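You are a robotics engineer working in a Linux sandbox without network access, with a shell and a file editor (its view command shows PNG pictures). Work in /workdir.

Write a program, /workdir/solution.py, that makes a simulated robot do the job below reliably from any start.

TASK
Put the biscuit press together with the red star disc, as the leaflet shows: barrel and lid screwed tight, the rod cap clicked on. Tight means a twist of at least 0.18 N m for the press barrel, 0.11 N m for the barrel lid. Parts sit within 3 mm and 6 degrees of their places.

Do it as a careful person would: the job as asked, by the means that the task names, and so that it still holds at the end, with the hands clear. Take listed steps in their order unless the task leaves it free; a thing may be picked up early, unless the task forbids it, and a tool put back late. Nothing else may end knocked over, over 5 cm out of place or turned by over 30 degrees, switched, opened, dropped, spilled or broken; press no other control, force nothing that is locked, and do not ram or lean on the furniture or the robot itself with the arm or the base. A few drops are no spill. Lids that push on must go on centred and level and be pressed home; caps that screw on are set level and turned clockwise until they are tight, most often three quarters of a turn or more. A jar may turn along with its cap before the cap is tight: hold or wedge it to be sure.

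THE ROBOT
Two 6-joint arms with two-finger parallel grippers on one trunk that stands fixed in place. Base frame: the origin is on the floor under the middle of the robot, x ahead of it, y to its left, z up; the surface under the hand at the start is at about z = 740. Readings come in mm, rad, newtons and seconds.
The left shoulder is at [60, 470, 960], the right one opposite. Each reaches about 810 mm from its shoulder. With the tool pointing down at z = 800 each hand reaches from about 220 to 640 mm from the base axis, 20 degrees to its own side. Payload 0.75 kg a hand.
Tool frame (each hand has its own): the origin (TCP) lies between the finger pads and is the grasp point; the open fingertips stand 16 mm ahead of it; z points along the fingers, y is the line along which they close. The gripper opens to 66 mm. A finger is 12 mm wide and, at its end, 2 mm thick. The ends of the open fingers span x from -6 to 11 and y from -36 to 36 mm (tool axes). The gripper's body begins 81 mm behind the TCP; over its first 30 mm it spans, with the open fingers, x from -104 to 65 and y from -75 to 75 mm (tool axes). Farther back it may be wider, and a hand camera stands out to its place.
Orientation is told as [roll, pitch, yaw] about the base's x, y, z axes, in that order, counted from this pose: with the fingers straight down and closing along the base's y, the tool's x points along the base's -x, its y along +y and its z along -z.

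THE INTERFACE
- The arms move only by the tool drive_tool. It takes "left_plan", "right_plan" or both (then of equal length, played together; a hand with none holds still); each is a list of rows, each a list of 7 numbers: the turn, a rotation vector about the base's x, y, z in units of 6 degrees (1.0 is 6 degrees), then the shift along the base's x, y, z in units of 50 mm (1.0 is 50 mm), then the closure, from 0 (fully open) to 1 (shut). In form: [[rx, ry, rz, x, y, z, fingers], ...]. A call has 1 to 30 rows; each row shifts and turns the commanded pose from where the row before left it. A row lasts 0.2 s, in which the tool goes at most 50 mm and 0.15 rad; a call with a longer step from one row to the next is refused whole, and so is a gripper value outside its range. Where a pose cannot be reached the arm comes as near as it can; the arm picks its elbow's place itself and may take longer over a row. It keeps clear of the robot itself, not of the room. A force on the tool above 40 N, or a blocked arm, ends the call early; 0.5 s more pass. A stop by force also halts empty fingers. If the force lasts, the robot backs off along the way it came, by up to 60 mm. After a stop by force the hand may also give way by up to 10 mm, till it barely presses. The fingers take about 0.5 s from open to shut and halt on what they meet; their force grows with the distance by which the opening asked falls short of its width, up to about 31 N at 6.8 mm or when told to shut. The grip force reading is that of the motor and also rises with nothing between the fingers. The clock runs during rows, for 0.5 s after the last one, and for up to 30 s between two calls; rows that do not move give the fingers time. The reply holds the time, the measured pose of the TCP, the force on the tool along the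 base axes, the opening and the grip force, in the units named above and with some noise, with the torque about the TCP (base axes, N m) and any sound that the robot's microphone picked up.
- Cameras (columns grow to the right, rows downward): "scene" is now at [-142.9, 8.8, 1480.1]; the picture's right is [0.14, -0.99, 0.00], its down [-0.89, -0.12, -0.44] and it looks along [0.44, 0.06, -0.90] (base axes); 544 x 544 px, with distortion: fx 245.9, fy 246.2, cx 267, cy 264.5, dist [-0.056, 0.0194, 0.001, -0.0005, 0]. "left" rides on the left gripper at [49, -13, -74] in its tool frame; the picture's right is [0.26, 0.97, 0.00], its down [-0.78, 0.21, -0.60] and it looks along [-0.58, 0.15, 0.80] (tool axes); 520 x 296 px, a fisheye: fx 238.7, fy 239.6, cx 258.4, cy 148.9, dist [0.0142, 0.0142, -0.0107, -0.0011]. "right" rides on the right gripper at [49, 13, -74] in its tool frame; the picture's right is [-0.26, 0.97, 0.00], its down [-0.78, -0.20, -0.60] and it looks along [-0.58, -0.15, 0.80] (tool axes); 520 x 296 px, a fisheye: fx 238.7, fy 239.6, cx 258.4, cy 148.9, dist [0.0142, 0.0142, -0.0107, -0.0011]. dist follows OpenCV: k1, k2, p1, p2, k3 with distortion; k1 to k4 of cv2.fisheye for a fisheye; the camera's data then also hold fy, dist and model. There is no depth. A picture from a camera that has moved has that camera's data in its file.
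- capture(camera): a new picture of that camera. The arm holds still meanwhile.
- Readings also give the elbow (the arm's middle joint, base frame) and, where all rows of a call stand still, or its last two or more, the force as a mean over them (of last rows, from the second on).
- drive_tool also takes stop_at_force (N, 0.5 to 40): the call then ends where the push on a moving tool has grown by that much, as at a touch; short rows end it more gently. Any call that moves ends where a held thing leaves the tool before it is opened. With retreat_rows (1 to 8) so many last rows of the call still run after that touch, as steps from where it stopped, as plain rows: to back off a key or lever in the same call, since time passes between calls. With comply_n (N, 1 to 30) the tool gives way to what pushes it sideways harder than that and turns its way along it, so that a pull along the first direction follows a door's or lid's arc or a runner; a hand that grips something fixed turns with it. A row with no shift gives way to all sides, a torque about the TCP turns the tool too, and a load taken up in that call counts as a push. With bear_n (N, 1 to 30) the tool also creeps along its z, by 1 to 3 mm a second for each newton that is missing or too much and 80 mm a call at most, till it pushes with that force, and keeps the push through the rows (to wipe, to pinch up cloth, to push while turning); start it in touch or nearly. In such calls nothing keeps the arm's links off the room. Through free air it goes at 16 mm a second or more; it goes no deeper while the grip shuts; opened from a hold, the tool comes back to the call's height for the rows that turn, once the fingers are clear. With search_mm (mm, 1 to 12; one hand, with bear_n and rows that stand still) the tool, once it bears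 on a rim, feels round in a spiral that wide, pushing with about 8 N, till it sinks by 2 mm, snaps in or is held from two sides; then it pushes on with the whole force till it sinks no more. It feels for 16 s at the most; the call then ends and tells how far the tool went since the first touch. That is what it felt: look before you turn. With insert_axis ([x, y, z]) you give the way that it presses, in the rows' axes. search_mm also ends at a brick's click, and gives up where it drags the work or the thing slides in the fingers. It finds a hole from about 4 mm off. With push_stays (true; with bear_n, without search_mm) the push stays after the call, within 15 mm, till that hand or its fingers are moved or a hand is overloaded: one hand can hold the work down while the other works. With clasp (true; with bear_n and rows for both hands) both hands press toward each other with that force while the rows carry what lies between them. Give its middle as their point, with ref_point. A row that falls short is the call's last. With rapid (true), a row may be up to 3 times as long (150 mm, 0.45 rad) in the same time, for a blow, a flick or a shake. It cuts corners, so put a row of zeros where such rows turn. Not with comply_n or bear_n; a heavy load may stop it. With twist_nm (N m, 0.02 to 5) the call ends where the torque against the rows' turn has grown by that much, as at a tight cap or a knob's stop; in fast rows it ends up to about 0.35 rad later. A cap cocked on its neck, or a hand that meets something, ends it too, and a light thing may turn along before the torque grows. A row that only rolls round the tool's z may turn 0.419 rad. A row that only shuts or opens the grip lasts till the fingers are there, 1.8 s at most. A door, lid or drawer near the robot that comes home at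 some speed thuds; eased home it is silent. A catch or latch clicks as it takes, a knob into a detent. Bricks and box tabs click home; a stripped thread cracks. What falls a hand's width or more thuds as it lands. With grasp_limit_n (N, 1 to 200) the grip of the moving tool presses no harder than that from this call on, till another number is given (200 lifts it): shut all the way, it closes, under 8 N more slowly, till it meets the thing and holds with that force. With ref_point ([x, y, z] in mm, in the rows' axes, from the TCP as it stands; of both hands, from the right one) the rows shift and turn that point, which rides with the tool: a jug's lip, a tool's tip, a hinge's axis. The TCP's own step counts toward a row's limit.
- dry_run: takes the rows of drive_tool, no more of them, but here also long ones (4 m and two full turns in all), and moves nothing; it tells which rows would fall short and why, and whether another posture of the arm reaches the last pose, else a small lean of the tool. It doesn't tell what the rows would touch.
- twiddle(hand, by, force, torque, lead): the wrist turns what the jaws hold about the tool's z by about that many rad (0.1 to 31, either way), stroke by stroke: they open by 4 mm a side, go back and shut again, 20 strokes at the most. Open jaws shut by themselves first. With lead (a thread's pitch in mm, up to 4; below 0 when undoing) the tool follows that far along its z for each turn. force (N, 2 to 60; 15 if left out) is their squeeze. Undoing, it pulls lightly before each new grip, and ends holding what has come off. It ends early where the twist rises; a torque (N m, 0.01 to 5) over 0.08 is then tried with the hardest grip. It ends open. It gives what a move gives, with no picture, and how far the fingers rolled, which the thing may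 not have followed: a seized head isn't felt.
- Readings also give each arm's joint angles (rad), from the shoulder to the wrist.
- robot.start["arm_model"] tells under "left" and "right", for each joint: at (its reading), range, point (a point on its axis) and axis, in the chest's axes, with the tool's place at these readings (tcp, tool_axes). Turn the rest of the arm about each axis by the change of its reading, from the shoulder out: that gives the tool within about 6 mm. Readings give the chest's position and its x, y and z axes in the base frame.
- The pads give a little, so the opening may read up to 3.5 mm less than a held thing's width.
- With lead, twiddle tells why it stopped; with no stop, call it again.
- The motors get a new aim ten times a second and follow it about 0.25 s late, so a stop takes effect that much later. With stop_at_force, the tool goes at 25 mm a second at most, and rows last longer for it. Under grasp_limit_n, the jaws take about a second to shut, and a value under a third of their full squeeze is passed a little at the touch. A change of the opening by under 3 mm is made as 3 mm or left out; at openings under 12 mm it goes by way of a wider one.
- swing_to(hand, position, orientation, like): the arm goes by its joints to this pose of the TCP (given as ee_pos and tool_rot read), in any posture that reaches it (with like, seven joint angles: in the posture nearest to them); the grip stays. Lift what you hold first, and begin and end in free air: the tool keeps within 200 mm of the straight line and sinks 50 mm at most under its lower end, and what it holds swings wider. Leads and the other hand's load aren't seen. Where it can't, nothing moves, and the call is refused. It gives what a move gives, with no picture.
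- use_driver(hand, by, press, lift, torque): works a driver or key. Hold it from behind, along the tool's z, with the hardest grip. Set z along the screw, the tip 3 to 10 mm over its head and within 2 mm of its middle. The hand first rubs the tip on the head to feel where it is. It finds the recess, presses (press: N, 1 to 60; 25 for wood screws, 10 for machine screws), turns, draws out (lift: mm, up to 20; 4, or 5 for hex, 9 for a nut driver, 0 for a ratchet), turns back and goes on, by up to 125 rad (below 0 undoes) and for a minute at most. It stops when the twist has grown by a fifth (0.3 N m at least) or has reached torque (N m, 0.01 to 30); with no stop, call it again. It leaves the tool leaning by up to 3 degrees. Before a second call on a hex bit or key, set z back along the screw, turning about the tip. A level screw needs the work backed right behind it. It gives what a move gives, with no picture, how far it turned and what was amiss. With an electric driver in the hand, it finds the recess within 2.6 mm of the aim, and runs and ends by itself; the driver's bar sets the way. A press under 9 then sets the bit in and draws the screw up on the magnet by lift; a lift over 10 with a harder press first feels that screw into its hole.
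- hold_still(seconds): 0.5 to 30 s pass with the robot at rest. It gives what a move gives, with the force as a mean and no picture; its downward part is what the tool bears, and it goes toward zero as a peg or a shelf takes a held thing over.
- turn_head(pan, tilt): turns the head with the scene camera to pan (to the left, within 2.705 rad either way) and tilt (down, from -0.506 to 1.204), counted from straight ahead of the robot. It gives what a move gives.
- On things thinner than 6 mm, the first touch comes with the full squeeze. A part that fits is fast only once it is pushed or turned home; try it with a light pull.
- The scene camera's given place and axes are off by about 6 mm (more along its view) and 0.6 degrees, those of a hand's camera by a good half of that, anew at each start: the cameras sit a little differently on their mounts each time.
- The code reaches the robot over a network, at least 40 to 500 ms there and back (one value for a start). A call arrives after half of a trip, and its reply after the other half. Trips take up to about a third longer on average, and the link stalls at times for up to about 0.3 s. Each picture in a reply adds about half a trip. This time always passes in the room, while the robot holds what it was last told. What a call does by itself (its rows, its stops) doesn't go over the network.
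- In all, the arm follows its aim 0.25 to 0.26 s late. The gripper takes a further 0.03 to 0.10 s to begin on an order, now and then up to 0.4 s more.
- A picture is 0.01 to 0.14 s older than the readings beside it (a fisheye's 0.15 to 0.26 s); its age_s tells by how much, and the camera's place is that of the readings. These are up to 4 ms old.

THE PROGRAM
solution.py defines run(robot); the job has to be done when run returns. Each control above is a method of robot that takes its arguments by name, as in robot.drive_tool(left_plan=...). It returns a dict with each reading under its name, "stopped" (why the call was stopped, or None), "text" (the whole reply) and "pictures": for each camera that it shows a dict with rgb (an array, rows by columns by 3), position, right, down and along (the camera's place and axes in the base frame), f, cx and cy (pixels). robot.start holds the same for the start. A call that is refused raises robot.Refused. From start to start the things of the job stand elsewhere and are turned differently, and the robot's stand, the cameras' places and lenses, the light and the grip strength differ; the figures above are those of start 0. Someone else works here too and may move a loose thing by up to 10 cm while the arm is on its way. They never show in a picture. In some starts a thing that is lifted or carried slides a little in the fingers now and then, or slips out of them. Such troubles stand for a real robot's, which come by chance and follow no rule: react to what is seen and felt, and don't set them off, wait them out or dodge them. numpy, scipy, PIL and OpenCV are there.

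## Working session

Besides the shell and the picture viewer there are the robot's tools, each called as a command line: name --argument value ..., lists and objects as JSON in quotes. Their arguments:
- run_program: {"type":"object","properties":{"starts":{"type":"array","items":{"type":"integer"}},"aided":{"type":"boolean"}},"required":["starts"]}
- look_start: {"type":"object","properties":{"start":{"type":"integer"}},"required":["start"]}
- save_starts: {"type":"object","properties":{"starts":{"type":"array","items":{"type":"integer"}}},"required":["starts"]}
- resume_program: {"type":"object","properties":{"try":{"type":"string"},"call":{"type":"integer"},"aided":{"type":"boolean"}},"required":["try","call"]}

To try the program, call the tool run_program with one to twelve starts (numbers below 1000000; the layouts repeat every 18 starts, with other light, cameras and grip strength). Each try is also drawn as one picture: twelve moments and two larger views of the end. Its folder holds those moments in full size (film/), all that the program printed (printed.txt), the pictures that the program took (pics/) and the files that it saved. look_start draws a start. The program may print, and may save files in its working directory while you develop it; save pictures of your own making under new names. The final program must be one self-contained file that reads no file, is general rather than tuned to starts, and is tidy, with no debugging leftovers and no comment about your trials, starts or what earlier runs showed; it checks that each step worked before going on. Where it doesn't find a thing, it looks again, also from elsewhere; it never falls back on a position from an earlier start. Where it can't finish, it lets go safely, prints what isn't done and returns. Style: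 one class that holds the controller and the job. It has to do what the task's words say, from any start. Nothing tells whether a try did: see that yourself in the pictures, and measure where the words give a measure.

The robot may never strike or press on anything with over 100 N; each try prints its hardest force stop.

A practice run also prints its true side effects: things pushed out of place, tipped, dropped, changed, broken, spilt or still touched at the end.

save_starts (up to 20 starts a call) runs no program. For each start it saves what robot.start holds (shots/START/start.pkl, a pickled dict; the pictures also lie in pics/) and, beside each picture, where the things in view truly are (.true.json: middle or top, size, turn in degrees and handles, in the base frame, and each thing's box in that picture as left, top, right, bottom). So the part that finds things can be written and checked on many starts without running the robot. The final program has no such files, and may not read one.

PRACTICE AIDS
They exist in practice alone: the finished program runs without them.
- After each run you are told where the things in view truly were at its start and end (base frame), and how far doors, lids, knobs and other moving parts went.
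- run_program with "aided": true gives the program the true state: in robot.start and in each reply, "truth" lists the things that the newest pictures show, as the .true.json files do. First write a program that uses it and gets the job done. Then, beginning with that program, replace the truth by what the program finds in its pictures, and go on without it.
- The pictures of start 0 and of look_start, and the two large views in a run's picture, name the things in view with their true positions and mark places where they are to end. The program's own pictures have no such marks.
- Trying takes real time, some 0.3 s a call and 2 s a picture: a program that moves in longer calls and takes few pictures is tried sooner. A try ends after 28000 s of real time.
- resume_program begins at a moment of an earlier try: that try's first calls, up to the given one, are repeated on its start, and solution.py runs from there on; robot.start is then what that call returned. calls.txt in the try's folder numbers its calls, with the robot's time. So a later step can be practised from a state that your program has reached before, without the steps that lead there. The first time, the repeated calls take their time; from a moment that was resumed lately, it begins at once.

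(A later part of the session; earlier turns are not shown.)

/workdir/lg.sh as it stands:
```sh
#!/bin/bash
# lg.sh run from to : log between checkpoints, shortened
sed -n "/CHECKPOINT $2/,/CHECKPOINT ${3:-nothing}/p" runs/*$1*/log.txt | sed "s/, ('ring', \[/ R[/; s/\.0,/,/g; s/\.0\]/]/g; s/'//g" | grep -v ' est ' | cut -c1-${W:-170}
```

run_program --starts '[54,61,70,60,62,67,63,57,58,68,55,56]' --aided true

```text
start 54: the program ran to its end; ended at 1056 s after 496 calls; force stops 4, the hardest at 53 N; side effects: none; picture: runs/019_start54/film.png
truly, at the start (base frame, mm): biscuit press foot ring middle [360.0, 102.0, 760.0], turned -166.0 degrees; red star disc middle [290.0, 290.0, 760.0], turned -90.0 degrees; piston middle [470.0, 222.0, 765.0], turned -105.0 degrees; plunger rod middle [405.0, -205.0, 827.0], turned -90.0 degrees; wooden palm grip middle [277.0, -72.0, 760.0], turned -72.0 degrees; press barrel middle [424.0, 386.0, 773.0], turned -26.0 degrees; barrel lid middle [427.0, -48.0, 758.0], turned -13.0 degrees; rod cap middle [361.0, -84.0, 756.0], turned -23.0 degrees; parts board middle [350.0, -150.0, 759.0], turned -90.0 degrees; yellow round disc middle [290.0, 225.0, 760.0], turned -90.0 degrees; parts board middle [350.0, 290.0, 748.0], turned -90.0 degrees; blue flower disc middle [290.0, 355.0, 760.0], turned -90.0 degrees; leaflet middle [610.0, 70.0, 873.0], turned -90.0 degrees
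truly, at the end (base frame, mm): biscuit press foot ring middle [299.0, 55.0, 760.0], turned -25.0 degrees; plunger rod middle [299.0, 55.0, 861.0], turned 22.0 degrees; wooden palm grip middle [299.0, 55.0, 919.0], turned -81.0 degrees; press barrel middle [299.0, 55.0, 818.0], turned 64.0 degrees; barrel lid middle [299.0, 55.0, 866.0], turned 82.0 degrees; rod cap middle [299.0, 55.0, 939.0], turned -35.0 degrees; blue flower disc middle [290.0, 355.0, 760.0], turned -90.0 degrees; yellow round disc middle [290.0, 225.0, 760.0], turned -90.0 degrees; parts board middle [350.0, 290.0, 748.0], turned -90.0 degrees; parts board middle [362.0, -149.0, 759.0], turned -87.0 degrees

start 61: the program ran to its end; ended at 1379 s after 604 calls; force stops 0; side effects: none; picture: runs/019_start61/film.png
truly, at the start (base frame, mm): biscuit press foot ring middle [365.0, 43.0, 760.0], turned -15.0 degrees; red star disc middle [290.0, 240.0, 760.0], turned -90.0 degrees; piston middle [355.0, 195.0, 767.0], turned -123.0 degrees; plunger rod middle [405.0, -255.0, 827.0], turned -90.0 degrees; wooden palm grip middle [408.0, -315.0, 757.0], turned 128.0 degrees; press barrel middle [496.0, 234.0, 765.0], turned 0.0 degrees; barrel lid middle [452.0, -94.0, 755.0], turned -99.0 degrees; rod cap middle [350.0, -298.0, 756.0], turned -13.0 degrees; yellow round disc middle [290.0, 175.0, 760.0], turned -90.0 degrees; parts board middle [350.0, -200.0, 759.0], turned -90.0 degrees; parts board middle [350.0, 240.0, 748.0], turned -90.0 degrees; blue flower disc middle [290.0, 305.0, 760.0], turned -90.0 degrees; leaflet middle [610.0, 20.0, 873.0], turned -90.0 degrees
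truly, at the end (base frame, mm): biscuit press foot ring middle [292.0, 34.0, 760.0], turned 95.0 degrees; plunger rod middle [292.0, 34.0, 861.0], turned 72.0 degrees; wooden palm grip middle [293.0, 34.0, 919.0], turned -71.0 degrees; press barrel middle [292.0, 34.0, 818.0], turned -58.0 degrees; barrel lid middle [292.0, 34.0, 866.0], turned 24.0 degrees; rod cap middle [292.0, 34.0, 939.0], turned 156.0 degrees; blue flower disc middle [290.0, 305.0, 760.0], turned -90.0 degrees; parts board middle [350.0, 240.0, 748.0], turned -90.0 degrees; yellow round disc middle [290.0, 175.0, 760.0], turned -90.0 degrees; parts board middle [350.0, -200.0, 759.0], turned -90.0 degrees

start 70: the program ran to its end; ended at 1402 s after 719 calls; force stops 0; side effects: none; picture: runs/019_start70/film.png
truly, at the start (base frame, mm): biscuit press foot ring middle [381.0, 53.0, 760.0], turned 129.0 degrees; red star disc middle [290.0, 240.0, 760.0], turned -90.0 degrees; piston middle [360.0, 263.0, 767.0], turned -62.0 degrees; plunger rod middle [410.0, -253.0, 827.0], turned -91.0 degrees; wooden palm grip middle [287.0, -113.0, 760.0], turned -48.0 degrees; press barrel middle [465.0, 202.0, 770.0], turned -75.0 degrees; barrel lid middle [458.0, -72.0, 754.0], turned 112.0 degrees; rod cap middle [431.0, -206.0, 756.0], turned -175.0 degrees; parts board middle [350.0, 240.0, 748.0], turned -90.0 degrees; blue flower disc middle [290.0, 305.0, 760.0], turned -90.0 degrees; yellow round disc middle [290.0, 175.0, 760.0], turned -90.0 degrees; parts board middle [356.0, -196.0, 759.0], turned -91.0 degrees; leaflet middle [610.0, 20.0, 873.0], turned -90.0 degrees
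truly, at the end (base frame, mm): biscuit press foot ring middle [306.0, 22.0, 760.0], turned -65.0 degrees; plunger rod middle [306.0, 22.0, 861.0], turned 115.0 degrees; wooden palm grip middle [306.0, 22.0, 919.0], turned 14.0 degrees; press barrel middle [306.0, 22.0, 818.0], turned 86.0 degrees; barrel lid middle [306.0, 22.0, 866.0], turned -129.0 degrees; rod cap middle [306.0, 22.0, 939.0], turned -144.0 degrees; blue flower disc middle [290.0, 305.0, 760.0], turned -90.0 degrees; parts board middle [350.0, 240.0, 748.0], turned -90.0 degrees; yellow round disc middle [290.0, 175.0, 760.0], turned -90.0 degrees; parts board middle [356.0, -197.0, 759.0], turned -91.0 degrees
solution.py:904: RuntimeWarning: Mean of empty slice.
  if (inside < 0.8 or free[whole > 0].mean() < 0.75 or ground[around].mean() < 0.33
  ret = ret.dtype.type(ret / rcount)
  ret = ret.dtype.type(ret / rcount)
solution.py:905: RuntimeWarning: Mean of empty slice.
  or (own * free)[patch].mean() < (0.28 if mark.colour == "teal" and mark.radius < 20 else 0.55)

start 60: the program ran to its end; ended at 1042 s after 482 calls; force stops 0; side effects: none; picture: runs/019_start60/film.png
truly, at the start (base frame, mm): biscuit press foot ring middle [370.0, -43.0, 760.0], turned -34.0 degrees; red star disc middle [340.0, 190.0, 760.0], turned -90.0 degrees; piston middle [439.0, 254.0, 767.0], turned -166.0 degrees; plunger rod middle [469.0, -306.0, 827.0], turned -86.0 degrees; wooden palm grip middle [318.0, -304.0, 760.0], turned 102.0 degrees; press barrel middle [584.0, 149.0, 765.0], turned -168.0 degrees; barrel lid middle [490.0, 24.0, 750.0], turned -124.0 degrees; rod cap middle [411.0, -351.0, 756.0], turned 148.0 degrees; yellow round disc middle [340.0, 125.0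, 760.0], turned -90.0 degrees; blue flower disc middle [340.0, 255.0, 760.0], turned -90.0 degrees; parts board middle [400.0, 190.0, 748.0], turned -90.0 degrees; parts board middle [410.0, -255.0, 759.0], turned -86.0 degrees; leaflet middle [654.0, -123.0, 873.0], turned -90.0 degrees
truly, at the end (base frame, mm): biscuit press foot ring middle [320.0, -8.0, 760.0], turned -141.0 degrees; plunger rod middle [321.0, -19.0, 863.0], turned -147.0 degrees; wooden palm grip middle [318.0, -304.0, 760.0], turned 102.0 degrees; press barrel middle [320.0, -8.0, 818.0], turned -105.0 degrees; barrel lid middle [370.0, 389.0, 750.0], turned -134.0 degrees; rod cap middle [411.0, -351.0, 756.0], turned 148.0 degrees; blue flower disc middle [340.0, 255.0, 760.0], turned -90.0 degrees; parts board middle [410.0, -255.0, 759.0], turned -86.0 degrees; parts board middle [400.0, 190.0, 748.0], turned -90.0 degrees; yellow round disc middle [340.0, 125.0, 760.0], turned -90.0 degrees
Stopped because there is no clear way for the left hand. Not done: screw on the lid, put on the grip, click on the cap.

start 62: the program ran to its end; ended at 562 s after 222 calls; force stops 0; side effects: none; picture: runs/019_start62/film.png
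truly, at the start (base frame, mm): biscuit press foot ring middle [345.0, 47.0, 760.0], turned -9.0 degrees; red star disc middle [299.0, 244.0, 760.0], turned -87.0 degrees; piston middle [394.0, 224.0, 767.0], turned 64.0 degrees; plunger rod middle [418.0, -262.0, 827.0], turned -91.0 degrees; wooden palm grip middle [431.0, -311.0, 760.0], turned 84.0 degrees; press barrel middle [444.0, 345.0, 773.0], turned -136.0 degrees; barrel lid middle [453.0, 23.0, 750.0], turned -157.0 degrees; rod cap middle [379.0, -82.0, 750.0], turned 15.0 degrees; yellow round disc middle [303.0, 180.0, 760.0], turned -87.0 degrees; parts board middle [359.0, 248.0, 748.0], turned -87.0 degrees; parts board middle [363.0, -206.0, 759.0], turned -91.0 degrees; blue flower disc middle [296.0, 309.0, 760.0], turned -87.0 degrees; leaflet middle [611.0, 8.0, 873.0], turned -91.0 degrees
truly, at the end (base frame, mm): biscuit press foot ring middle [313.0, 5.0, 760.0], turned -39.0 degrees; red star disc middle [314.0, 5.0, 764.0], turned -111.0 degrees; piston middle [394.0, 224.0, 767.0], turned 64.0 degrees; plunger rod middle [418.0, -262.0, 827.0], turned -91.0 degrees; wooden palm grip middle [431.0, -311.0, 760.0], turned 84.0 degrees; press barrel middle [444.0, 345.0, 773.0], turned -136.0 degrees; barrel lid middle [453.0, 23.0, 750.0], turned -157.0 degrees; rod cap middle [379.0, -82.0, 750.0], turned 15.0 degrees; blue flower disc middle [296.0, 309.0, 760.0], turned -87.0 degrees; parts board middle [359.0, 248.0, 748.0], turned -87.0 degrees; yellow round disc middle [303.0, 180.0, 760.0], turned -87.0 degrees; parts board middle [363.0, -206.0, 759.0], turned -91.0 degrees
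Stopped because the disc isn't between the fingers. Not done: put in the red disc, screw in the barrel, put in the piston, put in the rod, screw on the lid, put on the grip, click on the cap.

start 67: the program ran to its end; ended at 861 s after 373 calls; force stops 0; side effects: none; picture: runs/019_start67/film.png
truly, at the start (base frame, mm): biscuit press foot ring middle [397.0, -25.0, 760.0], turned 106.0 degrees; red star disc middle [340.0, 240.0, 760.0], turned -90.0 degrees; piston middle [519.0, 297.0, 765.0], turned -81.0 degrees; plunger rod middle [455.0, -255.0, 827.0], turned -90.0 degrees; wooden palm grip middle [390.0, -280.0, 760.0], turned -83.0 degrees; press barrel middle [426.0, 346.0, 772.0], turned 45.0 degrees; barrel lid middle [460.0, -189.0, 758.0], turned 66.0 degrees; rod cap middle [277.0, -278.0, 750.0], turned 80.0 degrees; yellow round disc middle [340.0, 175.0, 760.0], turned -90.0 degrees; parts board middle [400.0, 240.0, 748.0], turned -90.0 degrees; parts board middle [400.0, -200.0, 759.0], turned -90.0 degrees; blue flower disc middle [340.0, 305.0, 760.0], turned -90.0 degrees; leaflet middle [661.0, -11.0, 873.0], turned -86.0 degrees
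truly, at the end (base frame, mm): biscuit press foot ring middle [307.0, 12.0, 760.0], turned 162.0 degrees; piston middle [307.0, 12.0, 862.0], turned -157.0 degrees; plunger rod middle [278.0, 144.0, 745.0], turned 32.0 degrees; wooden palm grip middle [390.0, -280.0, 760.0], turned -83.0 degrees; press barrel middle [307.0, 12.0, 818.0], turned -34.0 degrees; barrel lid middle [460.0, -189.0, 758.0], turned 66.0 degrees; rod cap middle [277.0, -278.0, 750.0], turned 80.0 degrees; blue flower disc middle [340.0, 305.0, 760.0], turned -90.0 degrees; yellow round disc middle [340.0, 175.0, 760.0], turned -90.0 degrees; parts board middle [400.0, 240.0, 748.0], turned -90.0 degrees; parts board middle [400.0, -200.0, 759.0], turned -90.0 degrees
Stopped because the rod can't be moved as it lies. Not done: put in the rod, screw on the lid, put on the grip, click on the cap.

start 63: the program ran to its end; ended at 1293 s after 553 calls; force stops 5, the hardest at 51 N; side effects: none; picture: runs/019_start63/film.png
truly, at the start (base frame, mm): biscuit press foot ring middle [335.0, 8.0, 760.0], turned 156.0 degrees; red star disc middle [290.0, 190.0, 760.0], turned -90.0 degrees; piston middle [471.0, 156.0, 764.0], turned 150.0 degrees; plunger rod middle [415.0, -306.0, 827.0], turned -91.0 degrees; wooden palm grip middle [340.0, -179.0, 760.0], turned -145.0 degrees; press barrel middle [368.0, 221.0, 773.0], turned -174.0 degrees; barrel lid middle [444.0, -184.0, 758.0], turned -156.0 degrees; rod cap middle [266.0, -342.0, 756.0], turned -1.0 degrees; yellow round disc middle [290.0, 125.0, 760.0], turned -90.0 degrees; parts board middle [361.0, -250.0, 759.0], turned -91.0 degrees; blue flower disc middle [290.0, 255.0, 760.0], turned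 -90.0 degrees; parts board middle [350.0, 190.0, 748.0], turned -90.0 degrees; leaflet middle [602.0, 71.0, 873.0], turned -90.0 degrees
truly, at the end (base frame, mm): biscuit press foot ring middle [323.0, 48.0, 760.0], turned 15.0 degrees; plunger rod middle [323.0, 48.0, 861.0], turned -24.0 degrees; wooden palm grip middle [323.0, 48.0, 919.0], turned 172.0 degrees; press barrel middle [323.0, 48.0, 818.0], turned -147.0 degrees; barrel lid middle [323.0, 48.0, 866.0], turned -109.0 degrees; rod cap middle [323.0, 48.0, 939.0], turned -61.0 degrees; blue flower disc middle [291.0, 260.0, 760.0], turned -90.0 degrees; parts board middle [371.0, -244.0, 759.0], turned -90.0 degrees; parts board middle [351.0, 195.0, 748.0], turned -90.0 degrees; yellow round disc middle [292.0, 130.0, 760.0], turned -90.0 degrees
solution.py:904: RuntimeWarning: Mean of empty slice.
  if (inside < 0.8 or free[whole > 0].mean() < 0.75 or ground[around].mean() < 0.33
  ret = ret.dtype.type(ret / rcount)
  ret = ret.dtype.type(ret / rcount)
solution.py:905: RuntimeWarning: Mean of empty slice.
  or (own * free)[patch].mean() < (0.28 if mark.colour == "teal" and mark.radius < 20 else 0.55)

start 57: the program ran to its end; ended at 1225 s after 502 calls; force stops 0; side effects: none; picture: runs/019_start57/film.png
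truly, at the start (base frame, mm): biscuit press foot ring middle [360.0, -16.0, 760.0], turned -42.0 degrees; red star disc middle [290.0, 249.0, 760.0], turned -87.0 degrees; piston middle [397.0, 174.0, 767.0], turned 94.0 degrees; plunger rod middle [413.0, -267.0, 827.0], turned -87.0 degrees; wooden palm grip middle [467.0, -305.0, 760.0], turned -109.0 degrees; press barrel middle [484.0, 379.0, 765.0], turned -79.0 degrees; barrel lid middle [459.0, -153.0, 758.0], turned 4.0 degrees; rod cap middle [381.0, -150.0, 756.0], turned 159.0 degrees; yellow round disc middle [293.0, 184.0, 760.0], turned -87.0 degrees; parts board middle [355.0, -214.0, 759.0], turned -87.0 degrees; parts board middle [349.0, 253.0, 748.0], turned -87.0 degrees; leaflet middle [610.0, 20.0, 873.0], turned -90.0 degrees; blue flower disc middle [286.0, 314.0, 760.0], turned -87.0 degrees
truly, at the end (base frame, mm): biscuit press foot ring middle [285.0, 20.0, 760.0], turned -131.0 degrees; plunger rod middle [285.0, 20.0, 861.0], turned 102.0 degrees; wooden palm grip middle [285.0, 20.0, 919.0], turned -35.0 degrees; press barrel middle [285.0, 20.0, 818.0], turned 67.0 degrees; barrel lid middle [285.0, 20.0, 866.0], turned -131.0 degrees; rod cap middle [285.0, 20.0, 939.0], turned -156.0 degrees; blue flower disc middle [286.0, 314.0, 760.0], turned -87.0 degrees; parts board middle [350.0, 253.0, 748.0], turned -87.0 degrees; yellow round disc middle [293.0, 184.0, 760.0], turned -87.0 degrees; parts board middle [355.0, -214.0, 759.0], turned -87.0 degrees
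solution.py:904: RuntimeWarning: Mean of empty slice.
  if (inside < 0.8 or free[whole > 0].mean() < 0.75 or ground[around].mean() < 0.33
  ret = ret.dtype.type(ret / rcount)
  ret = ret.dtype.type(ret / rcount)
solution.py:905: RuntimeWarning: Mean of empty slice.
  or (own * free)[patch].mean() < (0.28 if mark.colour == "teal" and mark.radius < 20 else 0.55)

start 58: the program ran to its end; ended at 1028 s after 409 calls; force stops 0; side effects: press rod on the floor; picture: runs/019_start58/film.png
truly, at the start (base frame, mm): biscuit press foot ring middle [422.0, 60.0, 760.0], turned -114.0 degrees; red star disc middle [390.0, 240.0, 760.0], turned -90.0 degrees; piston middle [559.0, 355.0, 764.0], turned 72.0 degrees; plunger rod middle [505.0, -255.0, 827.0], turned -90.0 degrees; wooden palm grip middle [356.0, -315.0, 757.0], turned -124.0 degrees; press barrel middle [534.0, 264.0, 773.0], turned -17.0 degrees; barrel lid middle [520.0, -59.0, 750.0], turned 45.0 degrees; rod cap middle [417.0, -304.0, 756.0], turned 32.0 degrees; yellow round disc middle [390.0, 175.0, 760.0], turned -90.0 degrees; parts board middle [450.0, -200.0, 759.0], turned -90.0 degrees; blue flower disc middle [390.0, 305.0, 760.0], turned -90.0 degrees; parts board middle [450.0, 240.0, 748.0], turned -90.0 degrees; leaflet middle [710.0, -78.0, 873.0], turned -93.0 degrees
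truly, at the end (base frame, mm): biscuit press foot ring middle [308.0, 18.0, 760.0], turned 125.0 degrees; piston middle [308.0, 18.0, 870.0], turned -20.0 degrees; plunger rod middle [141.0, 273.0, 5.0], turned -5.0 degrees; wooden palm grip middle [350.0, -307.0, 753.0], turned -118.0 degrees; press barrel middle [308.0, 18.0, 818.0], turned 163.0 degrees; barrel lid middle [520.0, -59.0, 750.0], turned 45.0 degrees; rod cap middle [331.0, -399.0, 750.0], turned 121.0 degrees; blue flower disc middle [390.0, 305.0, 760.0], turned -90.0 degrees; yellow round disc middle [390.0, 175.0, 760.0], turned -90.0 degrees; parts board middle [450.0, 240.0, 748.0], turned -90.0 degrees; parts board middle [447.0, -211.0, 771.0], turned -99.0 degrees
Stopped because the rod can't be moved as it lies. Not done: put in the rod, screw on the lid, put on the grip, click on the cap.

start 68: the program ran to its end; ended at 383 s after 168 calls; force stops 0; side effects: none; picture: runs/019_start68/film.png
truly, at the start (base frame, mm): biscuit press foot ring middle [371.0, 60.0, 760.0], turned 166.0 degrees; red star disc middle [330.0, 255.0, 760.0], turned -83.0 degrees; piston middle [428.0, 244.0, 767.0], turned 110.0 degrees; plunger rod middle [455.0, -255.0, 827.0], turned -90.0 degrees; wooden palm grip middle [373.0, -86.0, 757.0], turned -21.0 degrees; press barrel middle [462.0, 344.0, 773.0], turned -158.0 degrees; barrel lid middle [482.0, -175.0, 758.0], turned 101.0 degrees; rod cap middle [418.0, -299.0, 756.0], turned -77.0 degrees; yellow round disc middle [338.0, 190.0, 760.0], turned -83.0 degrees; parts board middle [390.0, 262.0, 748.0], turned -83.0 degrees; blue flower disc middle [322.0, 319.0, 760.0], turned -83.0 degrees; parts board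 middle [400.0, -200.0, 759.0], turned -90.0 degrees; leaflet middle [653.0, 51.0, 873.0], turned -87.0 degrees
truly, at the end (base frame, mm): biscuit press foot ring middle [316.0, 0.0, 760.0], turned 106.0 degrees; red star disc middle [316.0, 0.0, 764.0], turned -112.0 degrees; piston middle [428.0, 244.0, 767.0], turned 110.0 degrees; plunger rod middle [455.0, -255.0, 827.0], turned -90.0 degrees; wooden palm grip middle [373.0, -86.0, 757.0], turned -21.0 degrees; press barrel middle [462.0, 344.0, 773.0], turned -158.0 degrees; barrel lid middle [482.0, -175.0, 758.0], turned 101.0 degrees; rod cap middle [418.0, -299.0, 756.0], turned -77.0 degrees; blue flower disc middle [322.0, 319.0, 760.0], turned -83.0 degrees; yellow round disc middle [338.0, 190.0, 760.0], turned -83.0 degrees; parts board middle [390.0, 262.0, 748.0], turned -83.0 degrees; parts board middle [400.0, -200.0, 759.0], turned -90.0 degrees
Stopped because the disc isn't between the fingers. Not done: put in the red disc, screw in the barrel, put in the piston, put in the rod, screw on the lid, put on the grip, click on the cap.

start 55: the program ran to its end; ended at 1070 s after 496 calls; force stops 0; side effects: none; picture: runs/019_start55/film.png
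truly, at the start (base frame, mm): biscuit press foot ring middle [440.0, 84.0, 760.0], turned -27.0 degrees; red star disc middle [390.0, 290.0, 760.0], turned -90.0 degrees; piston middle [492.0, 175.0, 764.0], turned 115.0 degrees; plunger rod middle [509.0, -227.0, 827.0], turned -91.0 degrees; wooden palm grip middle [381.0, -171.0, 760.0], turned -9.0 degrees; press barrel middle [564.0, 334.0, 772.0], turned -50.0 degrees; barrel lid middle [555.0, 88.0, 750.0], turned 164.0 degrees; rod cap middle [452.0, -242.0, 756.0], turned -6.0 degrees; yellow round disc middle [390.0, 225.0, 760.0], turned -90.0 degrees; parts board middle [450.0, 290.0, 748.0], turned -90.0 degrees; blue flower disc middle [390.0, 355.0, 760.0], turned -90.0 degrees; parts board middle [455.0, -172.0, 759.0], turned -91.0 degrees; leaflet middle [710.0, 70.0, 873.0], turned -90.0 degrees
truly, at the end (base frame, mm): biscuit press foot ring middle [306.0, 25.0, 760.0], turned 90.0 degrees; plunger rod middle [306.0, 25.0, 861.0], turned 166.0 degrees; wooden palm grip middle [306.0, 26.0, 919.0], turned 81.0 degrees; press barrel middle [306.0, 25.0, 818.0], turned 9.0 degrees; barrel lid middle [306.0, 25.0, 866.0], turned -123.0 degrees; rod cap middle [306.0, 25.0, 939.0], turned 52.0 degrees; blue flower disc middle [390.0, 355.0, 760.0], turned -90.0 degrees; yellow round disc middle [390.0, 225.0, 760.0], turned -90.0 degrees; parts board middle [450.0, 290.0, 748.0], turned -90.0 degrees; parts board middle [448.0, -178.0, 759.0], turned -94.0 degrees

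start 56: the program ran to its end; ended at 356 s after 181 calls; force stops 0; side effects: none; picture: runs/019_start56/film.png
truly, at the start (base frame, mm): biscuit press foot ring middle [497.0, -42.0, 760.0], turned 72.0 degrees; red star disc middle [424.0, 191.0, 760.0], turned -88.0 degrees; piston middle [603.0, 271.0, 764.0], turned 69.0 degrees; plunger rod middle [561.0, -321.0, 827.0], turned -92.0 degrees; wooden palm grip middle [468.0, -296.0, 760.0], turned 174.0 degrees; press barrel middle [495.0, 268.0, 773.0], turned 70.0 degrees; barrel lid middle [586.0, -173.0, 758.0], turned -45.0 degrees; rod cap middle [481.0, -147.0, 752.0], turned -177.0 degrees; yellow round disc middle [427.0, 126.0, 760.0], turned -88.0 degrees; blue flower disc middle [422.0, 256.0, 760.0], turned -88.0 degrees; parts board middle [484.0, 193.0, 748.0], turned -88.0 degrees; parts board middle [509.0, -264.0, 759.0], turned -92.0 degrees
truly, at the end (base frame, mm): biscuit press foot ring middle [338.0, -5.0, 760.0], turned 89.0 degrees; red star disc middle [338.0, -5.0, 764.0], turned -146.0 degrees; piston middle [603.0, 271.0, 764.0], turned 69.0 degrees; plunger rod middle [561.0, -321.0, 827.0], turned -92.0 degrees; wooden palm grip middle [468.0, -296.0, 760.0], turned 174.0 degrees; press barrel middle [495.0, 268.0, 773.0], turned 71.0 degrees; barrel lid middle [586.0, -173.0, 758.0], turned -45.0 degrees; rod cap middle [481.0, -147.0, 752.0], turned -177.0 degrees; blue flower disc middle [422.0, 256.0, 760.0], turned -88.0 degrees; parts board middle [509.0, -264.0, 759.0], turned -92.0 degrees; yellow round disc middle [427.0, 126.0, 760.0], turned -88.0 degrees; parts board middle [484.0, 193.0, 748.0], turned -88.0 degrees
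Stopped because the disc isn't between the fingers. Not done: put in the red disc, screw in the barrel, put in the piston, put in the rod, screw on the lid, put on the grip, click on the cap.
```

```bash
cd /workdir && for s in 62 68 56; do echo "=== $s"; ./lg.sh 019_start$s survey | head -60; done
```

```text
=== 62
#19 t66 CHECKPOINT survey
#19 t66 site [310.   0. 740.] [37.7 45.2  0.1]
#19 t66 plan ring left cost 0.1 lean 0 h 32 w 66.0 [-1.   0.7  1.3  0.   1.2 -0.5]
#19 t66 plan ring left cost 0.1 lean 0 h 32 w 66.0 [-1.   0.7  1.3  0.   1.2 -0.5]
#23 t88 l ring 0.54/739 d2.1,0.5 s1
#26 t94 l ring 0.50/771 d0.9,0.6 s2
#27 t94 grip ring at [ 0.5 -0.2  1.3] axis [ -0.2  -0.1 -57.3]
#28 t96    width 54.0 33.1
#29 t98 l ring 0.55/907 d1.3,0.3 s4
#30 t98 l ring 0.57/860 d0.9,0.5 s1
#33 t104 l ring 0.46/859 d0.5,0.1 s5
#39 t116 l ring 0.49/634 d0.5,0.4 s0
#39 t116 plan disc left cost 0.2 lean 0 h 5.2 w 66.0 [-0.7  0.2  2.2  0.   0.7 -0. ]
#39 t116 plan disc left cost 0.2 lean 0 h 5.2 w 66.0 [-0.7  0.2  2.2  0.   0.7 -0. ]
#43 t127 l disc 0.65/134 d1.9,4.7 s4
#46 t131 l disc 0.61/175 d0.8,3.1 s4
#47 t131 grip disc at [-0.  -0.7  0.2] axis [  0.3   0.2 -57.3]
#48 t133    width 43.5 32.6
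#49 t136 l disc 0.55/193 d0.2,0.7 s0
#50 t136 l disc 0.65/145 d0.6,1.2 s2
#57 t162 r ring 0.40/442 d4.7,0.9 s2 | disc? 0.27/59 d4.9,2.0 s0
#58 t162 l ring 0.45/428 d1.6,0.4 s5 | disc 0.67/147 d0.3,2.4 s11
#58 t162 miss [-2.2  1.5 11.4] 0.47
#63 t170 r ring 0.42/441 d0.8,1.2 s28 | disc 0.47/58 d4.8,2.2 s11
#64 t170 l ring 0.44/437 d2.2,0.2 s4 | disc 0.60/147 d1.2,0.3 s8
#64 t170 miss [-1.2  1.   4.5] 0.34
#68 t176 r ring 0.40/363 d2,1.1 s21 | disc 0.45/53 d0.5,2.5 s1
#69 t176 l ring 0.42/441 d1.2,0.1 s0 | disc 0.55/147 d0.9,1.0 s10
#69 t176 miss [ 0.7  0.7 -1.3] 0.34
#72 t182 sank disc 40 [-1.5  0.4 37.3] [-2, 3, 0.8] [(disc, [308, 2, 781], 1, -103.0) R[309, 1, 760], 0, -39.0)]
#76 t188 l ring 0.58/535 d5.5,0.1 s53 | disc 0.32/131 d0,0.0 s0
#76 t188 confirm disc 20 [[ 0.   0.   1. ]
 [ 1.9  0.5 25.9]]
#76 t188 SETBACK fit_disc the disc doesnt sit right
#76 t188 plan disc left cost 0.8 lean 0 h 5.2 w 66.0 [-1.1  0.8  1.1  0.   1.3 -0.9]
#76 t188 plan disc left cost 0.8 lean 0 h 5.2 w 66.0 [-1.1  0.8  1.1  0.   1.3 -0.9]
#84 t218 l ring 0.63/501 d1.2,0.2 s0 | disc 0.34/145 d1.5,3.6 s7
#86 t221 l ring 0.57/598 d0.5,0.3 s0 | disc! 0.27/175 d1.7,4.2 s0
#86 t221 SETBACK fit_disc the disc isnt where it was seen
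#87 t221 l ring 0.65/475 d0.6,0.0 s0 | disc 0.36/88 d0,0.0 s0
#87 t221 plan disc left cost 0.8 lean 0 h 5.2 w 66.0 [-1.1  0.8  1.1  0.   1.2 -1.4]
#87 t221 plan disc left cost 0.8 lean 0 h 5.2 w 66.0 [-1.1  0.8  1.1  0.   1.2 -1.4]
#90 t231 l ring 0.60/501 d0.5,0.3 s0 | disc 0.31/117 d2.2,1.5 s5
#93 t236 l ring 0.50/574 d0.7,0.4 s1 | disc 0.31/146 d1.9,1.6 s8
#98 t244 grip disc at [ 0.3 -0.1 -1. ] axis [  0.   -0.3 -57.3]
#102 t251    width 63.5 0.1
#102 t251 l ring 0.47/635 d0.4,0.7 s2 | disc 0.34/167 d2.1,1.9 s5
#102 t251 SETBACK fit_disc the disc isnt between the fingers
#105 t260 l ring 0.47/644 d1.7,0.5 s10
#106 t260 l ring 0.48/545 d0.6,1.1 s2 | disc 0.46/65 d0,0.0 s0
#106 t260 plan disc right cost 0.8 lean 0 h 5.2 w 66.0 [ 1.1  0.8  1.1 -0.   1.2  0.3]
#106 t260 plan disc right cost 0.8 lean 0 h 5.2 w 66.0 [ 1.1  0.8  1.1 -0.   1.2  0.3]
#109 t276 r ring 0.60/555 d3.2,0.5 s1 | disc! 0.25/114 d2.3,1.8 s0
#109 t276 SETBACK fit_disc the disc isnt where it was seen
#111 t282 r ring 0.61/553 d1.2,0.5 s216
#113 t288 r ring 0.58/440 d1.6,1.2 s2
#114 t288 r ring 0.61/450 d2.4,1.2 s2 | disc 0.41/64 d0,0.0 s0
#114 t288 plan disc left cost 0.8 lean 0 h 5.2 w 66.0 [-1.1  0.8  1.1  0.   1.2  0.1]
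#114 t288 plan disc left cost 0.8 lean 0 h 5.2 w 66.0 [-1.1  0.8  1.1  0.   1.2  0.1]
#118 t306 l ring 0.64/599 d2.8,0.3 s3 | disc 0.34/129 d1.4,3.0 s2
=== 68
#16 t52 CHECKPOINT survey
#16 t52 site [310.   0. 740.] [58.4 58.2  0. ]
#16 t52 plan ring left cost 0.1 lean 0 h 32 w 66.0 [-0.9  0.7  1.3  0.   1.1 -1. ]
#16 t52 plan ring left cost 0.1 lean 0 h 32 w 66.0 [-0.9  0.7  1.3  0.   1.1 -1. ]
#19 t66 l ring 0.52/643 d2.1,0.7 s1
#22 t72 l ring 0.47/768 d0.3,0.7 s1
#24 t75 grip ring at [ 0.  -0.3 -0.3] axis [  0.1   0.  -57.3]
#25 t76    width 54.4 32.7
#26 t79 l ring 0.47/897 d0.3,0.3 s0
#27 t79 l ring 0.48/893 d0.2,0.4 s0
#30 t87 l ring 0.47/897 d0.3,0.7 s14
#38 t102 l ring 0.50/653 d0.9,0.7 s0
#38 t102 plan disc left cost 0.3 lean 0 h 5.2 w 66.0 [-0.7  0.3  2.1 -0.   0.7  0.1]
#38 t102 plan disc left cost 0.3 lean 0 h 5.2 w 66.0 [-0.7  0.3  2.1 -0.   0.7  0.1]
#42 t114 l disc 0.72/142 d1.5,4.9 s4
#45 t119 l disc 0.71/179 d1.1,2.5 s3
#46 t119 grip disc at [-0.2 -0.   0.5] axis [  0.   -0.2 -57.3]
#47 t122    width 44.2 33.0
#48 t124 l disc 0.62/198 d0.4,0.4 s0
#49 t124 l disc 0.71/151 d0.4,0.7 s1
#56 t146 r ring 0.52/356 d2.7,0.5 s1 | disc 0.67/47 d2.3,3.6 s4
#57 t146 l ring 0.62/418 d2.4,0.5 s3 | disc 0.67/157 d0.6,1.6 s7
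#57 t146 miss [-5.  -0.3 13.7] 0.58
#64 t159 r ring 0.57/297 d1.5,0.8 s2 | disc 0.70/48 d0.7,2.2 s0
#65 t159 l ring 0.49/425 d0.9,0.2 s1 | disc 0.58/154 d0.2,1.0 s9
#65 t159 miss [0.2 0.4 2. ] 0.21
#66 t162 sank disc 40 [ 0.2 -0.  38.9] [1.1, -1, 0.5] [(disc, [314, 0, 783], 3, -113.0) R[313, -1, 760], 0, 106.0)]
#67 t165 sank disc 40 [-0.7 -0.2 35.9] [-1.7, 2.7, 2] [(disc, [313, 1, 781], 2, -113.0) R[313, 0, 760], 0, 106.0)]
#71 t171 l ring 0.61/511 d4.4,0.3 s38 | disc 0.33/104 d0,0.0 s0
#71 t171 confirm disc 20 [[ 0.  -0.   1. ]
 [ 2.3  1.  25.9]]
#71 t171 SETBACK fit_disc the disc doesnt sit right
#71 t171 plan disc left cost 0.8 lean 0 h 5.2 w 66.0 [-1.1  0.8  1.1  0.   1.2 -0.3]
#71 t171 plan disc left cost 0.8 lean 0 h 5.2 w 66.0 [-1.1  0.8  1.1  0.   1.2 -0.3]
#79 t196 l ring 0.64/503 d0.2,0.3 s0 | disc 0.35/112 d1.2,0.7 s2
#81 t200 l ring 0.55/580 d0.3,0.2 s0 | disc! 0.24/133 d1.3,0.8 s0
#81 t200 SETBACK fit_disc the disc isnt where it was seen
#82 t200 l ring 0.62/472 d0.5,0.3 s1 | disc 0.41/95 d0,0.0 s0
#82 t200 plan disc left cost 0.8 lean 0 h 5.2 w 66.0 [-1.1  0.8  1.1  0.   1.2 -0.6]
#82 t200 plan disc left cost 0.8 lean 0 h 5.2 w 66.0 [-1.1  0.8  1.1  0.   1.2 -0.6]
#85 t209 l ring 0.66/495 d0.3,0.1 s0 | disc 0.39/110 d1.5,2.9 s14
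#87 t212 l ring 0.62/594 d0.2,0.2 s0 | disc 0.29/132 d1,2.2 s5
#90 t217 grip disc at [-0.3  0.   0.5] axis [ -0.4   1.8 -57.3]
#94 t224    width 64.3 0.1
#94 t224 l ring 0.59/630 d0.5,0.2 s1 | disc 0.47/167 d3.2,3.2 s49
#94 t224 SETBACK fit_disc the disc isnt between the fingers
#95 t224 l ring 0.60/618 d0.3,0.3 s0 | disc 0.48/94 d0,0.0 s18
#95 t224 plan disc left cost 0.6 lean 0 h 5.2 w 66.0 [-1.1  0.8  1.1  0.   1.2 -0.9]
#95 t224 plan disc left cost 0.6 lean 0 h 5.2 w 66.0 [-1.1  0.8  1.1  0.   1.2 -0.9]
#99 t236 l ring 0.67/471 d0.4,0.2 s0 | disc 0.39/99 d0.8,4.1 s4
#101 t239 l ring 0.74/559 d0.4,0.2 s0 | disc 0.45/110 d1.2,2.4 s11
#106 t247 grip disc at [0.6 0.3 0.4] axis [  0.5   0.1 -57.3]
#110 t254    width 64.0 0.0
#110 t254 l ring 0.68/609 d0.3,0.2 s1 | disc 0.44/124 d0.9,0.8 s10
#110 t254 SETBACK fit_disc the disc isnt between the fingers
#111 t254 l ring 0.65/631 d1.7,0.1 s13 | disc 0.39/156 d0,0.0 s0
#111 t254 plan disc left cost 0.7 lean 0 h 5.2 w 66.0 [-1.1  0.7  1.2  0.2  1.1 -1.2]
#111 t254 plan disc left cost 0.7 lean 0 h 5.2 w 66.0 [-1.1  0.7  1.2  0.2  1.1 -1.2]
#115 t267 l ring 0.65/472 d0.4,0.5 s1 | disc 0.48/87 d3.3,1.2 s7
#117 t270 l ring 0.69/590 d0.3,0.7 s1 | disc 0.48/120 d1.4,5.4 s10
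=== 56
#13 t35 CHECKPOINT survey
#13 t35 site [352.   0. 740.] [145.8 -36.8   0.7]
#13 t35 plan ring right cost 1.4 lean -24 h 32 w 66.0 [ 0.8  0.7  1.3 -0.2  0.8  0.3]
#13 t35 plan ring right cost 1.4 lean -24 h 32 w 66.0 [ 0.8  0.7  1.3 -0.2  0.8  0.3]
#17 t53 r ring 0.59/640 d2.8,0.4 s1
#19 t55 r ring 0.57/749 d1,0.3 s2
#22 t59 grip ring at [ 0.4 -0.2  0.2] axis [-23.3   0.6 -52.3]
#23 t60    width 54.5 29.1
#24 t63 r ring 0.51/871 d0.8,0.3 s3
#25 t63 r ring 0.46/831 d0.5,0.7 s0
#28 t68 r ring 0.48/831 d0.3,0.3 s2
#34 t78 r ring 0.64/592 d1,0.0 s0
#34 t78 plan disc left cost 0.5 lean 0 h 5.2 w 66.0 [-0.6  0.6  1.6 -0.   1.  -1.4]
#34 t78 plan disc left cost 0.5 lean 0 h 5.2 w 66.0 [-0.6  0.6  1.6 -0.   1.  -1.4]
#38 t93 l disc 0.72/147 d4.2,4.3 s4
#40 t95 l disc 0.67/170 d0.3,2.9 s3
#44 t100 grip disc at [-0.2  0.2  0.4] axis [ -0.4   0.2 -57.3]
#45 t102    width 43.3 29.2
#46 t104 l disc 0.56/185 d0.9,1.1 s5
#47 t104 l disc 0.69/140 d0.9,2.1 s2
#57 t129 r ring 0.38/522 d3.1,0.4 s1 | disc 0.46/92 d2.7,1.9 s2
#58 t129 l ring 0.60/421 d2.9,1.0 s4 | disc 0.76/140 d1,1.7 s2
#58 t129 miss [-4.1 -0.2 17. ] 0.35
#61 t134 r ring 0.40/479 d0.2,0.8 s4 | disc 0.43/90 d2.1,0.8 s1
#62 t134 l ring 0.54/475 d1.3,0.7 s3 | disc 0.70/140 d1.2,2.3 s3
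#62 t134 miss [ 0.2 -0.2  1.2] 0.25
#63 t136 sank disc 40 [ 1.6 -0.1 38.9] [1.6, -2, 0.7] [(disc, [353, -1, 784], 1, -149.0) R[352, -1, 760], 0, 86.0)]
#64 t138 sank disc 40 [ 1.   1.7 35.1] [-3, 3.8, 0.9] [(disc, [352, 1, 780], 1, -149.0) R[352, 0, 760], 0, 86.0)]
#68 t144 l ring 0.67/521 d2.6,0.3 s14 | disc 0.45/108 d0,0.0 s0
#68 t144 confirm disc 20 [[ 0.   0.   1. ]
 [ 1.7  0.2 29.2]]
#68 t144 SETBACK fit_disc the disc doesnt sit right
#68 t144 plan disc left cost 1.0 lean 0 h 5.2 w 66.0 [-1.   0.8  1.  -0.   1.3 -1. ]
#68 t144 plan disc left cost 1.0 lean 0 h 5.2 w 66.0 [-1.   0.8  1.  -0.   1.3 -1. ]
#76 t165 l ring 0.72/535 d1,0.2 s1 | disc 0.36/106 d1,3.3 s7
#78 t167 l ring 0.66/641 d0.3,0.3 s1 | disc 0.45/129 d4.4,1.3 s25
#81 t171 grip disc at [-0.6 -0.2  0.8] axis [ -0.4   0.3 -57.3]
#85 t177    width 64.4 0.0
#85 t177 l ring 0.65/659 d0.9,0.1 s5 | disc 0.47/135 d3.1,0.9 s4
#85 t177 SETBACK fit_disc the disc isnt between the fingers
#86 t177 l ring 0.64/633 d0.8,0.3 s2 | disc 0.38/148 d0,0.0 s0
#86 t177 plan disc right cost 0.9 lean 0 h 5.2 w 66.0 [ 1.   0.8  1.1 -0.   1.2  0.1]
#86 t177 plan disc right cost 0.9 lean 0 h 5.2 w 66.0 [ 1.   0.8  1.1 -0.   1.2  0.1]
#90 t195 r ring 0.65/572 d2.5,0.6 s1 | disc 0.39/116 d0.7,0.5 s4
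#93 t199 r ring 0.63/582 d0.8,0.2 s1 | disc 0.41/141 d0.7,2.1 s4
#97 t205 grip disc at [-0.   0.2 -0.5] axis [ -1.1   0.2 -57.3]
#101 t211    width 64.5 0.1
#101 t211 r ring 0.56/702 d1,0.3 s2 | disc 0.43/158 d0.9,2.5 s3
#101 t211 SETBACK fit_disc the disc isnt between the fingers
#104 t217 r ring 0.57/710 d0.8,0.2 s1
#105 t217 r ring 0.56/506 d1.3,0.5 s1 | disc 0.43/99 d0,0.0 s0
#105 t217 plan disc left cost 1.1 lean 0 h 5.2 w 66.0 [-1.   0.8  1.   0.   1.3 -1.8]
#105 t217 plan disc left cost 1.1 lean 0 h 5.2 w 66.0 [-1.   0.8  1.   0.   1.3 -1.8]
#110 t235 l ring 0.66/563 d1.7,0.6 s1 | disc 0.46/104 d5.7,6.0 s13
#112 t238 l ring 0.61/600 d1.6,0.5 s2 | disc 0.42/124 d0.9,2.0 s5
#118 t246 grip disc at [-0.3  0.1 -0.8] axis [ -0.1   0.9 -57.3]
#122 t253    width 64.4 0.0
#122 t253 l ring 0.57/645 d1.2,0.7 s7 | disc 0.41/131 d0.5,2.3 s2
#122 t253 SETBACK fit_disc the disc isnt between the fingers
#123 t253 l ring 0.61/643 d1.1,0.8 s1 | disc 0.41/151 d0,0.0 s0
```

```bash
cd /workdir && for s in 54 61 70 60 63 57 55 67 58; do echo "=== $s"; grep -E 'SETBACK|RESTAGE|FIND|CHECKPOINT|STOPPED|SOUND|real' runs/019_start$s/log.txt | cut -c1-150; done
```

```text
=== 54
#13 t40 CHECKPOINT survey
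#71 t154 CHECKPOINT fit_disc
#187 t423 CHECKPOINT fit_barrel
#227 t501 CHECKPOINT fit_piston
  #279 drive_tool STOPPED stopped in row 3 (right hand): the force on the tool passed its limit at 43 N (the readings are from after the stop); the co
  #280 drive_tool STOPPED stopped in row 7 (right hand): the force on the tool passed its limit at 40 N (the readings are from after the stop); the co
  #281 drive_tool STOPPED stopped in row 4 (right hand): the force on the tool passed its limit at 45 N (the readings are from after the stop); the co
  #282 drive_tool STOPPED stopped in row 4 (right hand): the force on the tool passed its limit at 53 N (the readings are from after the stop); the co
#286 t627 CHECKPOINT fit_rod
#420 t901 CHECKPOINT fit_lid
#460 t983 CHECKPOINT fit_grip
  #490 SOUND heard: snap
#494 t1046 CHECKPOINT fit_cap
real 2074 cpu 121 pics 102 errors {'left': [-1.2, 0.6, -0.8, 1.8, -1.3, 2.6], 'right': [0.6, 0.6, -0.6, -3.3, 1.0, 3.0]}
=== 61
#13 t35 CHECKPOINT survey
#71 t162 SETBACK fit_disc the disc doesn't sit right
#91 t210 SETBACK fit_disc the disc isn't between the fingers
#104 t232 SETBACK fit_disc the disc isn't between the fingers
#124 t267 SETBACK fit_disc the disc isn't between the fingers
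#125 t267 CHECKPOINT fit_disc
#125 t267 RESTAGE barrel
#270 t645 CHECKPOINT fit_barrel
#315 t749 CHECKPOINT fit_piston
#366 t862 CHECKPOINT fit_rod
#502 t1150 CHECKPOINT fit_lid
#545 t1244 CHECKPOINT fit_grip
  #599 SOUND heard: snap
#603 t1373 CHECKPOINT fit_cap
real 2652 cpu 212 pics 126 errors {'left': [-0.1, 0.2, -0.4, 0.7, 2.1, 2.9], 'right': [1.2, 0.5, -0.2, -2.5, 0.1, -0.8]}
=== 70
#13 t35 CHECKPOINT survey
#64 t134 CHECKPOINT fit_disc
#64 t134 RESTAGE barrel
#208 t485 CHECKPOINT fit_barrel
#243 t560 CHECKPOINT fit_piston
#294 t664 CHECKPOINT fit_rod
#422 t918 CHECKPOINT fit_lid
#576 t1158 SETBACK fit_grip the grip doesn't go in
#663 t1293 CHECKPOINT fit_grip
  #710 SOUND heard: snap
#715 t1386 CHECKPOINT fit_cap
real 2845 cpu 201 pics 162 errors {'left': [0.3, 0.2, -0.4, -2.3, -0.4, 2.2], 'right': [0.0, -0.0, 0.0, -2.2, 1.8, 2.7]}
=== 60
#13 t36 CHECKPOINT survey
#16 t51 SETBACK fit_disc the ring isn't where it was seen
#16 t51 FIND ring
#45 t108 CHECKPOINT fit_disc
#45 t108 FIND barrel
#48 t113 RESTAGE barrel
#189 t462 CHECKPOINT fit_barrel
#224 t535 CHECKPOINT fit_piston
#277 t644 CHECKPOINT fit_rod
#358 t781 SETBACK fit_lid the open press doesn't show
#358 t781 FIND open press
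#454 t965 SETBACK fit_lid the lid doesn't show
#458 t970 SETBACK fit_lid there is no clear way for the left hand
#460 t977 SETBACK fit_lid there is no clear way for the left hand
#462 t983 SETBACK fit_lid there is no clear way for the left hand
#464 t988 SETBACK fit_lid there is no clear way for the left hand
#466 t993 SETBACK fit_lid there is no clear way for the left hand
#468 t998 SETBACK fit_lid there is no clear way for the left hand
#468 t998 RESTAGE lid
#480 t1031 SETBACK stand_clear the lid didn't stay where it was put
real 2270 cpu 192 pics 100 errors {'left': [-0.1, 0.6, -0.7, -1.0, -1.5, -2.6], 'right': [0.9, 0.5, -0.1, -3.8, -0.5, -1.1]}
=== 63
#13 t47 CHECKPOINT survey
#44 t117 SETBACK fit_disc the disc doesn't sit right
#66 t168 SETBACK fit_disc the disc isn't between the fingers
#84 t210 SETBACK fit_disc the disc isn't between the fingers
#98 t244 SETBACK fit_disc the disc isn't between the fingers
#118 t280 SETBACK fit_disc the disc isn't between the fingers
#119 t280 CHECKPOINT fit_disc
#235 t575 CHECKPOINT fit_barrel
#272 t660 CHECKPOINT fit_piston
  #324 drive_tool STOPPED stopped in row 4 (right hand): the force on the tool passed its limit at 40 N (the readings are from after the stop); the co
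  #325 drive_tool STOPPED stopped in row 4 (right hand): the force on the tool passed its limit at 46 N (the readings are from after the stop); the co
  #326 drive_tool STOPPED stopped in row 4 (right hand): the force on the tool passed its limit at 50 N (the readings are from after the stop); the co
  #327 drive_tool STOPPED stopped in row 4 (right hand): the force on the tool passed its limit at 51 N (the readings are from after the stop); the co
  #328 drive_tool STOPPED stopped in row 5 (right hand): the force on the tool passed its limit at 50 N (the readings are from after the stop); the co
#332 t793 CHECKPOINT fit_rod
#457 t1070 CHECKPOINT fit_lid
#499 t1166 CHECKPOINT fit_grip
  #545 SOUND heard: snap
#549 t1278 CHECKPOINT fit_cap
real 2429 cpu 144 pics 109 errors {'left': [-0.4, 0.1, 0.1, 1.4, 1.5, 1.4], 'right': [0.5, -0.1, 0.2, -0.6, 1.0, -0.3]}
=== 57
#13 t35 CHECKPOINT survey
#64 t160 CHECKPOINT fit_disc
#180 t467 CHECKPOINT fit_barrel
#222 t562 CHECKPOINT fit_piston
#273 t687 CHECKPOINT fit_rod
#400 t986 CHECKPOINT fit_lid
#451 t1101 CHECKPOINT fit_grip
  #494 SOUND heard: snap
#498 t1208 CHECKPOINT fit_cap
real 2282 cpu 105 pics 101 errors {'left': [-1.0, 0.4, -0.1, 3.8, -2.1, 3.9], 'right': [-0.0, 0.2, -0.2, 0.7, -2.8, 0.8]}
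=== 55
#13 t34 CHECKPOINT survey
#69 t145 CHECKPOINT fit_disc
#188 t418 CHECKPOINT fit_barrel
#229 t503 CHECKPOINT fit_piston
#275 t604 CHECKPOINT fit_rod
#408 t877 CHECKPOINT fit_lid
#449 t969 CHECKPOINT fit_grip
  #490 SOUND heard: snap
#494 t1059 CHECKPOINT fit_cap
real 1997 cpu 102 pics 99 errors {'left': [-0.5, 0.3, -0.1, 1.8, 1.5, -1.7], 'right': [0.9, 0.3, -0.3, -1.3, -0.2, 1.3]}
=== 67
#19 t71 CHECKPOINT survey
#74 t191 CHECKPOINT fit_disc
#197 t482 CHECKPOINT fit_barrel
#240 t563 CHECKPOINT fit_piston
  #304 SOUND heard: thud
#305 t683 SETBACK fit_rod the rod doesn't sit right
#324 t722 SETBACK fit_rod the rod isn't between the fingers
#344 t761 SETBACK fit_rod the rod isn't between the fingers
#362 t804 SETBACK fit_rod the rod isn't between the fingers
#362 t804 FIND rod
#365 t808 RESTAGE rod
#365 t808 SETBACK fit_rod the rod can't be moved as it lies
#365 t808 FIND rod
#368 t823 RESTAGE rod
#368 t823 SETBACK fit_rod the rod can't be moved as it lies
#368 t823 FIND rod
#370 t836 RESTAGE rod
#370 t836 SETBACK fit_rod the rod can't be moved as it lies
#370 t836 FIND rod
#372 t845 RESTAGE rod
#372 t845 SETBACK fit_rod the rod can't be moved as it lies
real 1520 cpu 180 pics 82 errors {'left': [0.8, 0.1, 0.2, -2.8, -0.5, 0.8], 'right': [-0.9, -0.3, 0.4, 1.3, 0.9, -1.9]}
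=== 58
#13 t37 CHECKPOINT survey
  #51 drive_tool STOPPED stopped in row 5 (left hand): the held thing left the tool; the commanded pose is now the measured one | time: 118.3 left_ee_
#51 t118 SETBACK fit_disc the left arm was stopped on its way
#54 t124 SETBACK fit_disc the disc isn't between the fingers
#54 t124 FIND disc
#96 t210 CHECKPOINT fit_disc
#225 t522 CHECKPOINT fit_barrel
#262 t606 CHECKPOINT fit_piston
  #308 SOUND heard: thud
  #309 SOUND heard: thud, thud
#310 t719 SETBACK fit_rod the rod doesn't sit right
#333 t783 SETBACK fit_rod the rod isn't between the fingers
#358 t831 SETBACK fit_rod the rod isn't between the fingers
#383 t890 SETBACK fit_rod the rod isn't between the fingers
#383 t890 FIND rod
#391 t920 RESTAGE rod
#391 t920 SETBACK fit_rod the rod can't be moved as it lies
#391 t920 FIND rod
#403 t979 RESTAGE rod
#403 t979 SETBACK fit_rod the rod can't be moved as it lies
#403 t979 FIND rod
#405 t997 RESTAGE rod
#405 t997 SETBACK fit_rod the rod can't be moved as it lies
#405 t997 FIND rod
#407 t1012 RESTAGE rod
#407 t1012 SETBACK fit_rod the rod can't be moved as it lies
real 1711 cpu 179 pics 83 errors {'left': [-1.4, 0.3, -0.4, 4.7, 0.4, -2.3], 'right': [0.7, -0.1, -0.3, -0.5, -1.3, 0.9]}
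```

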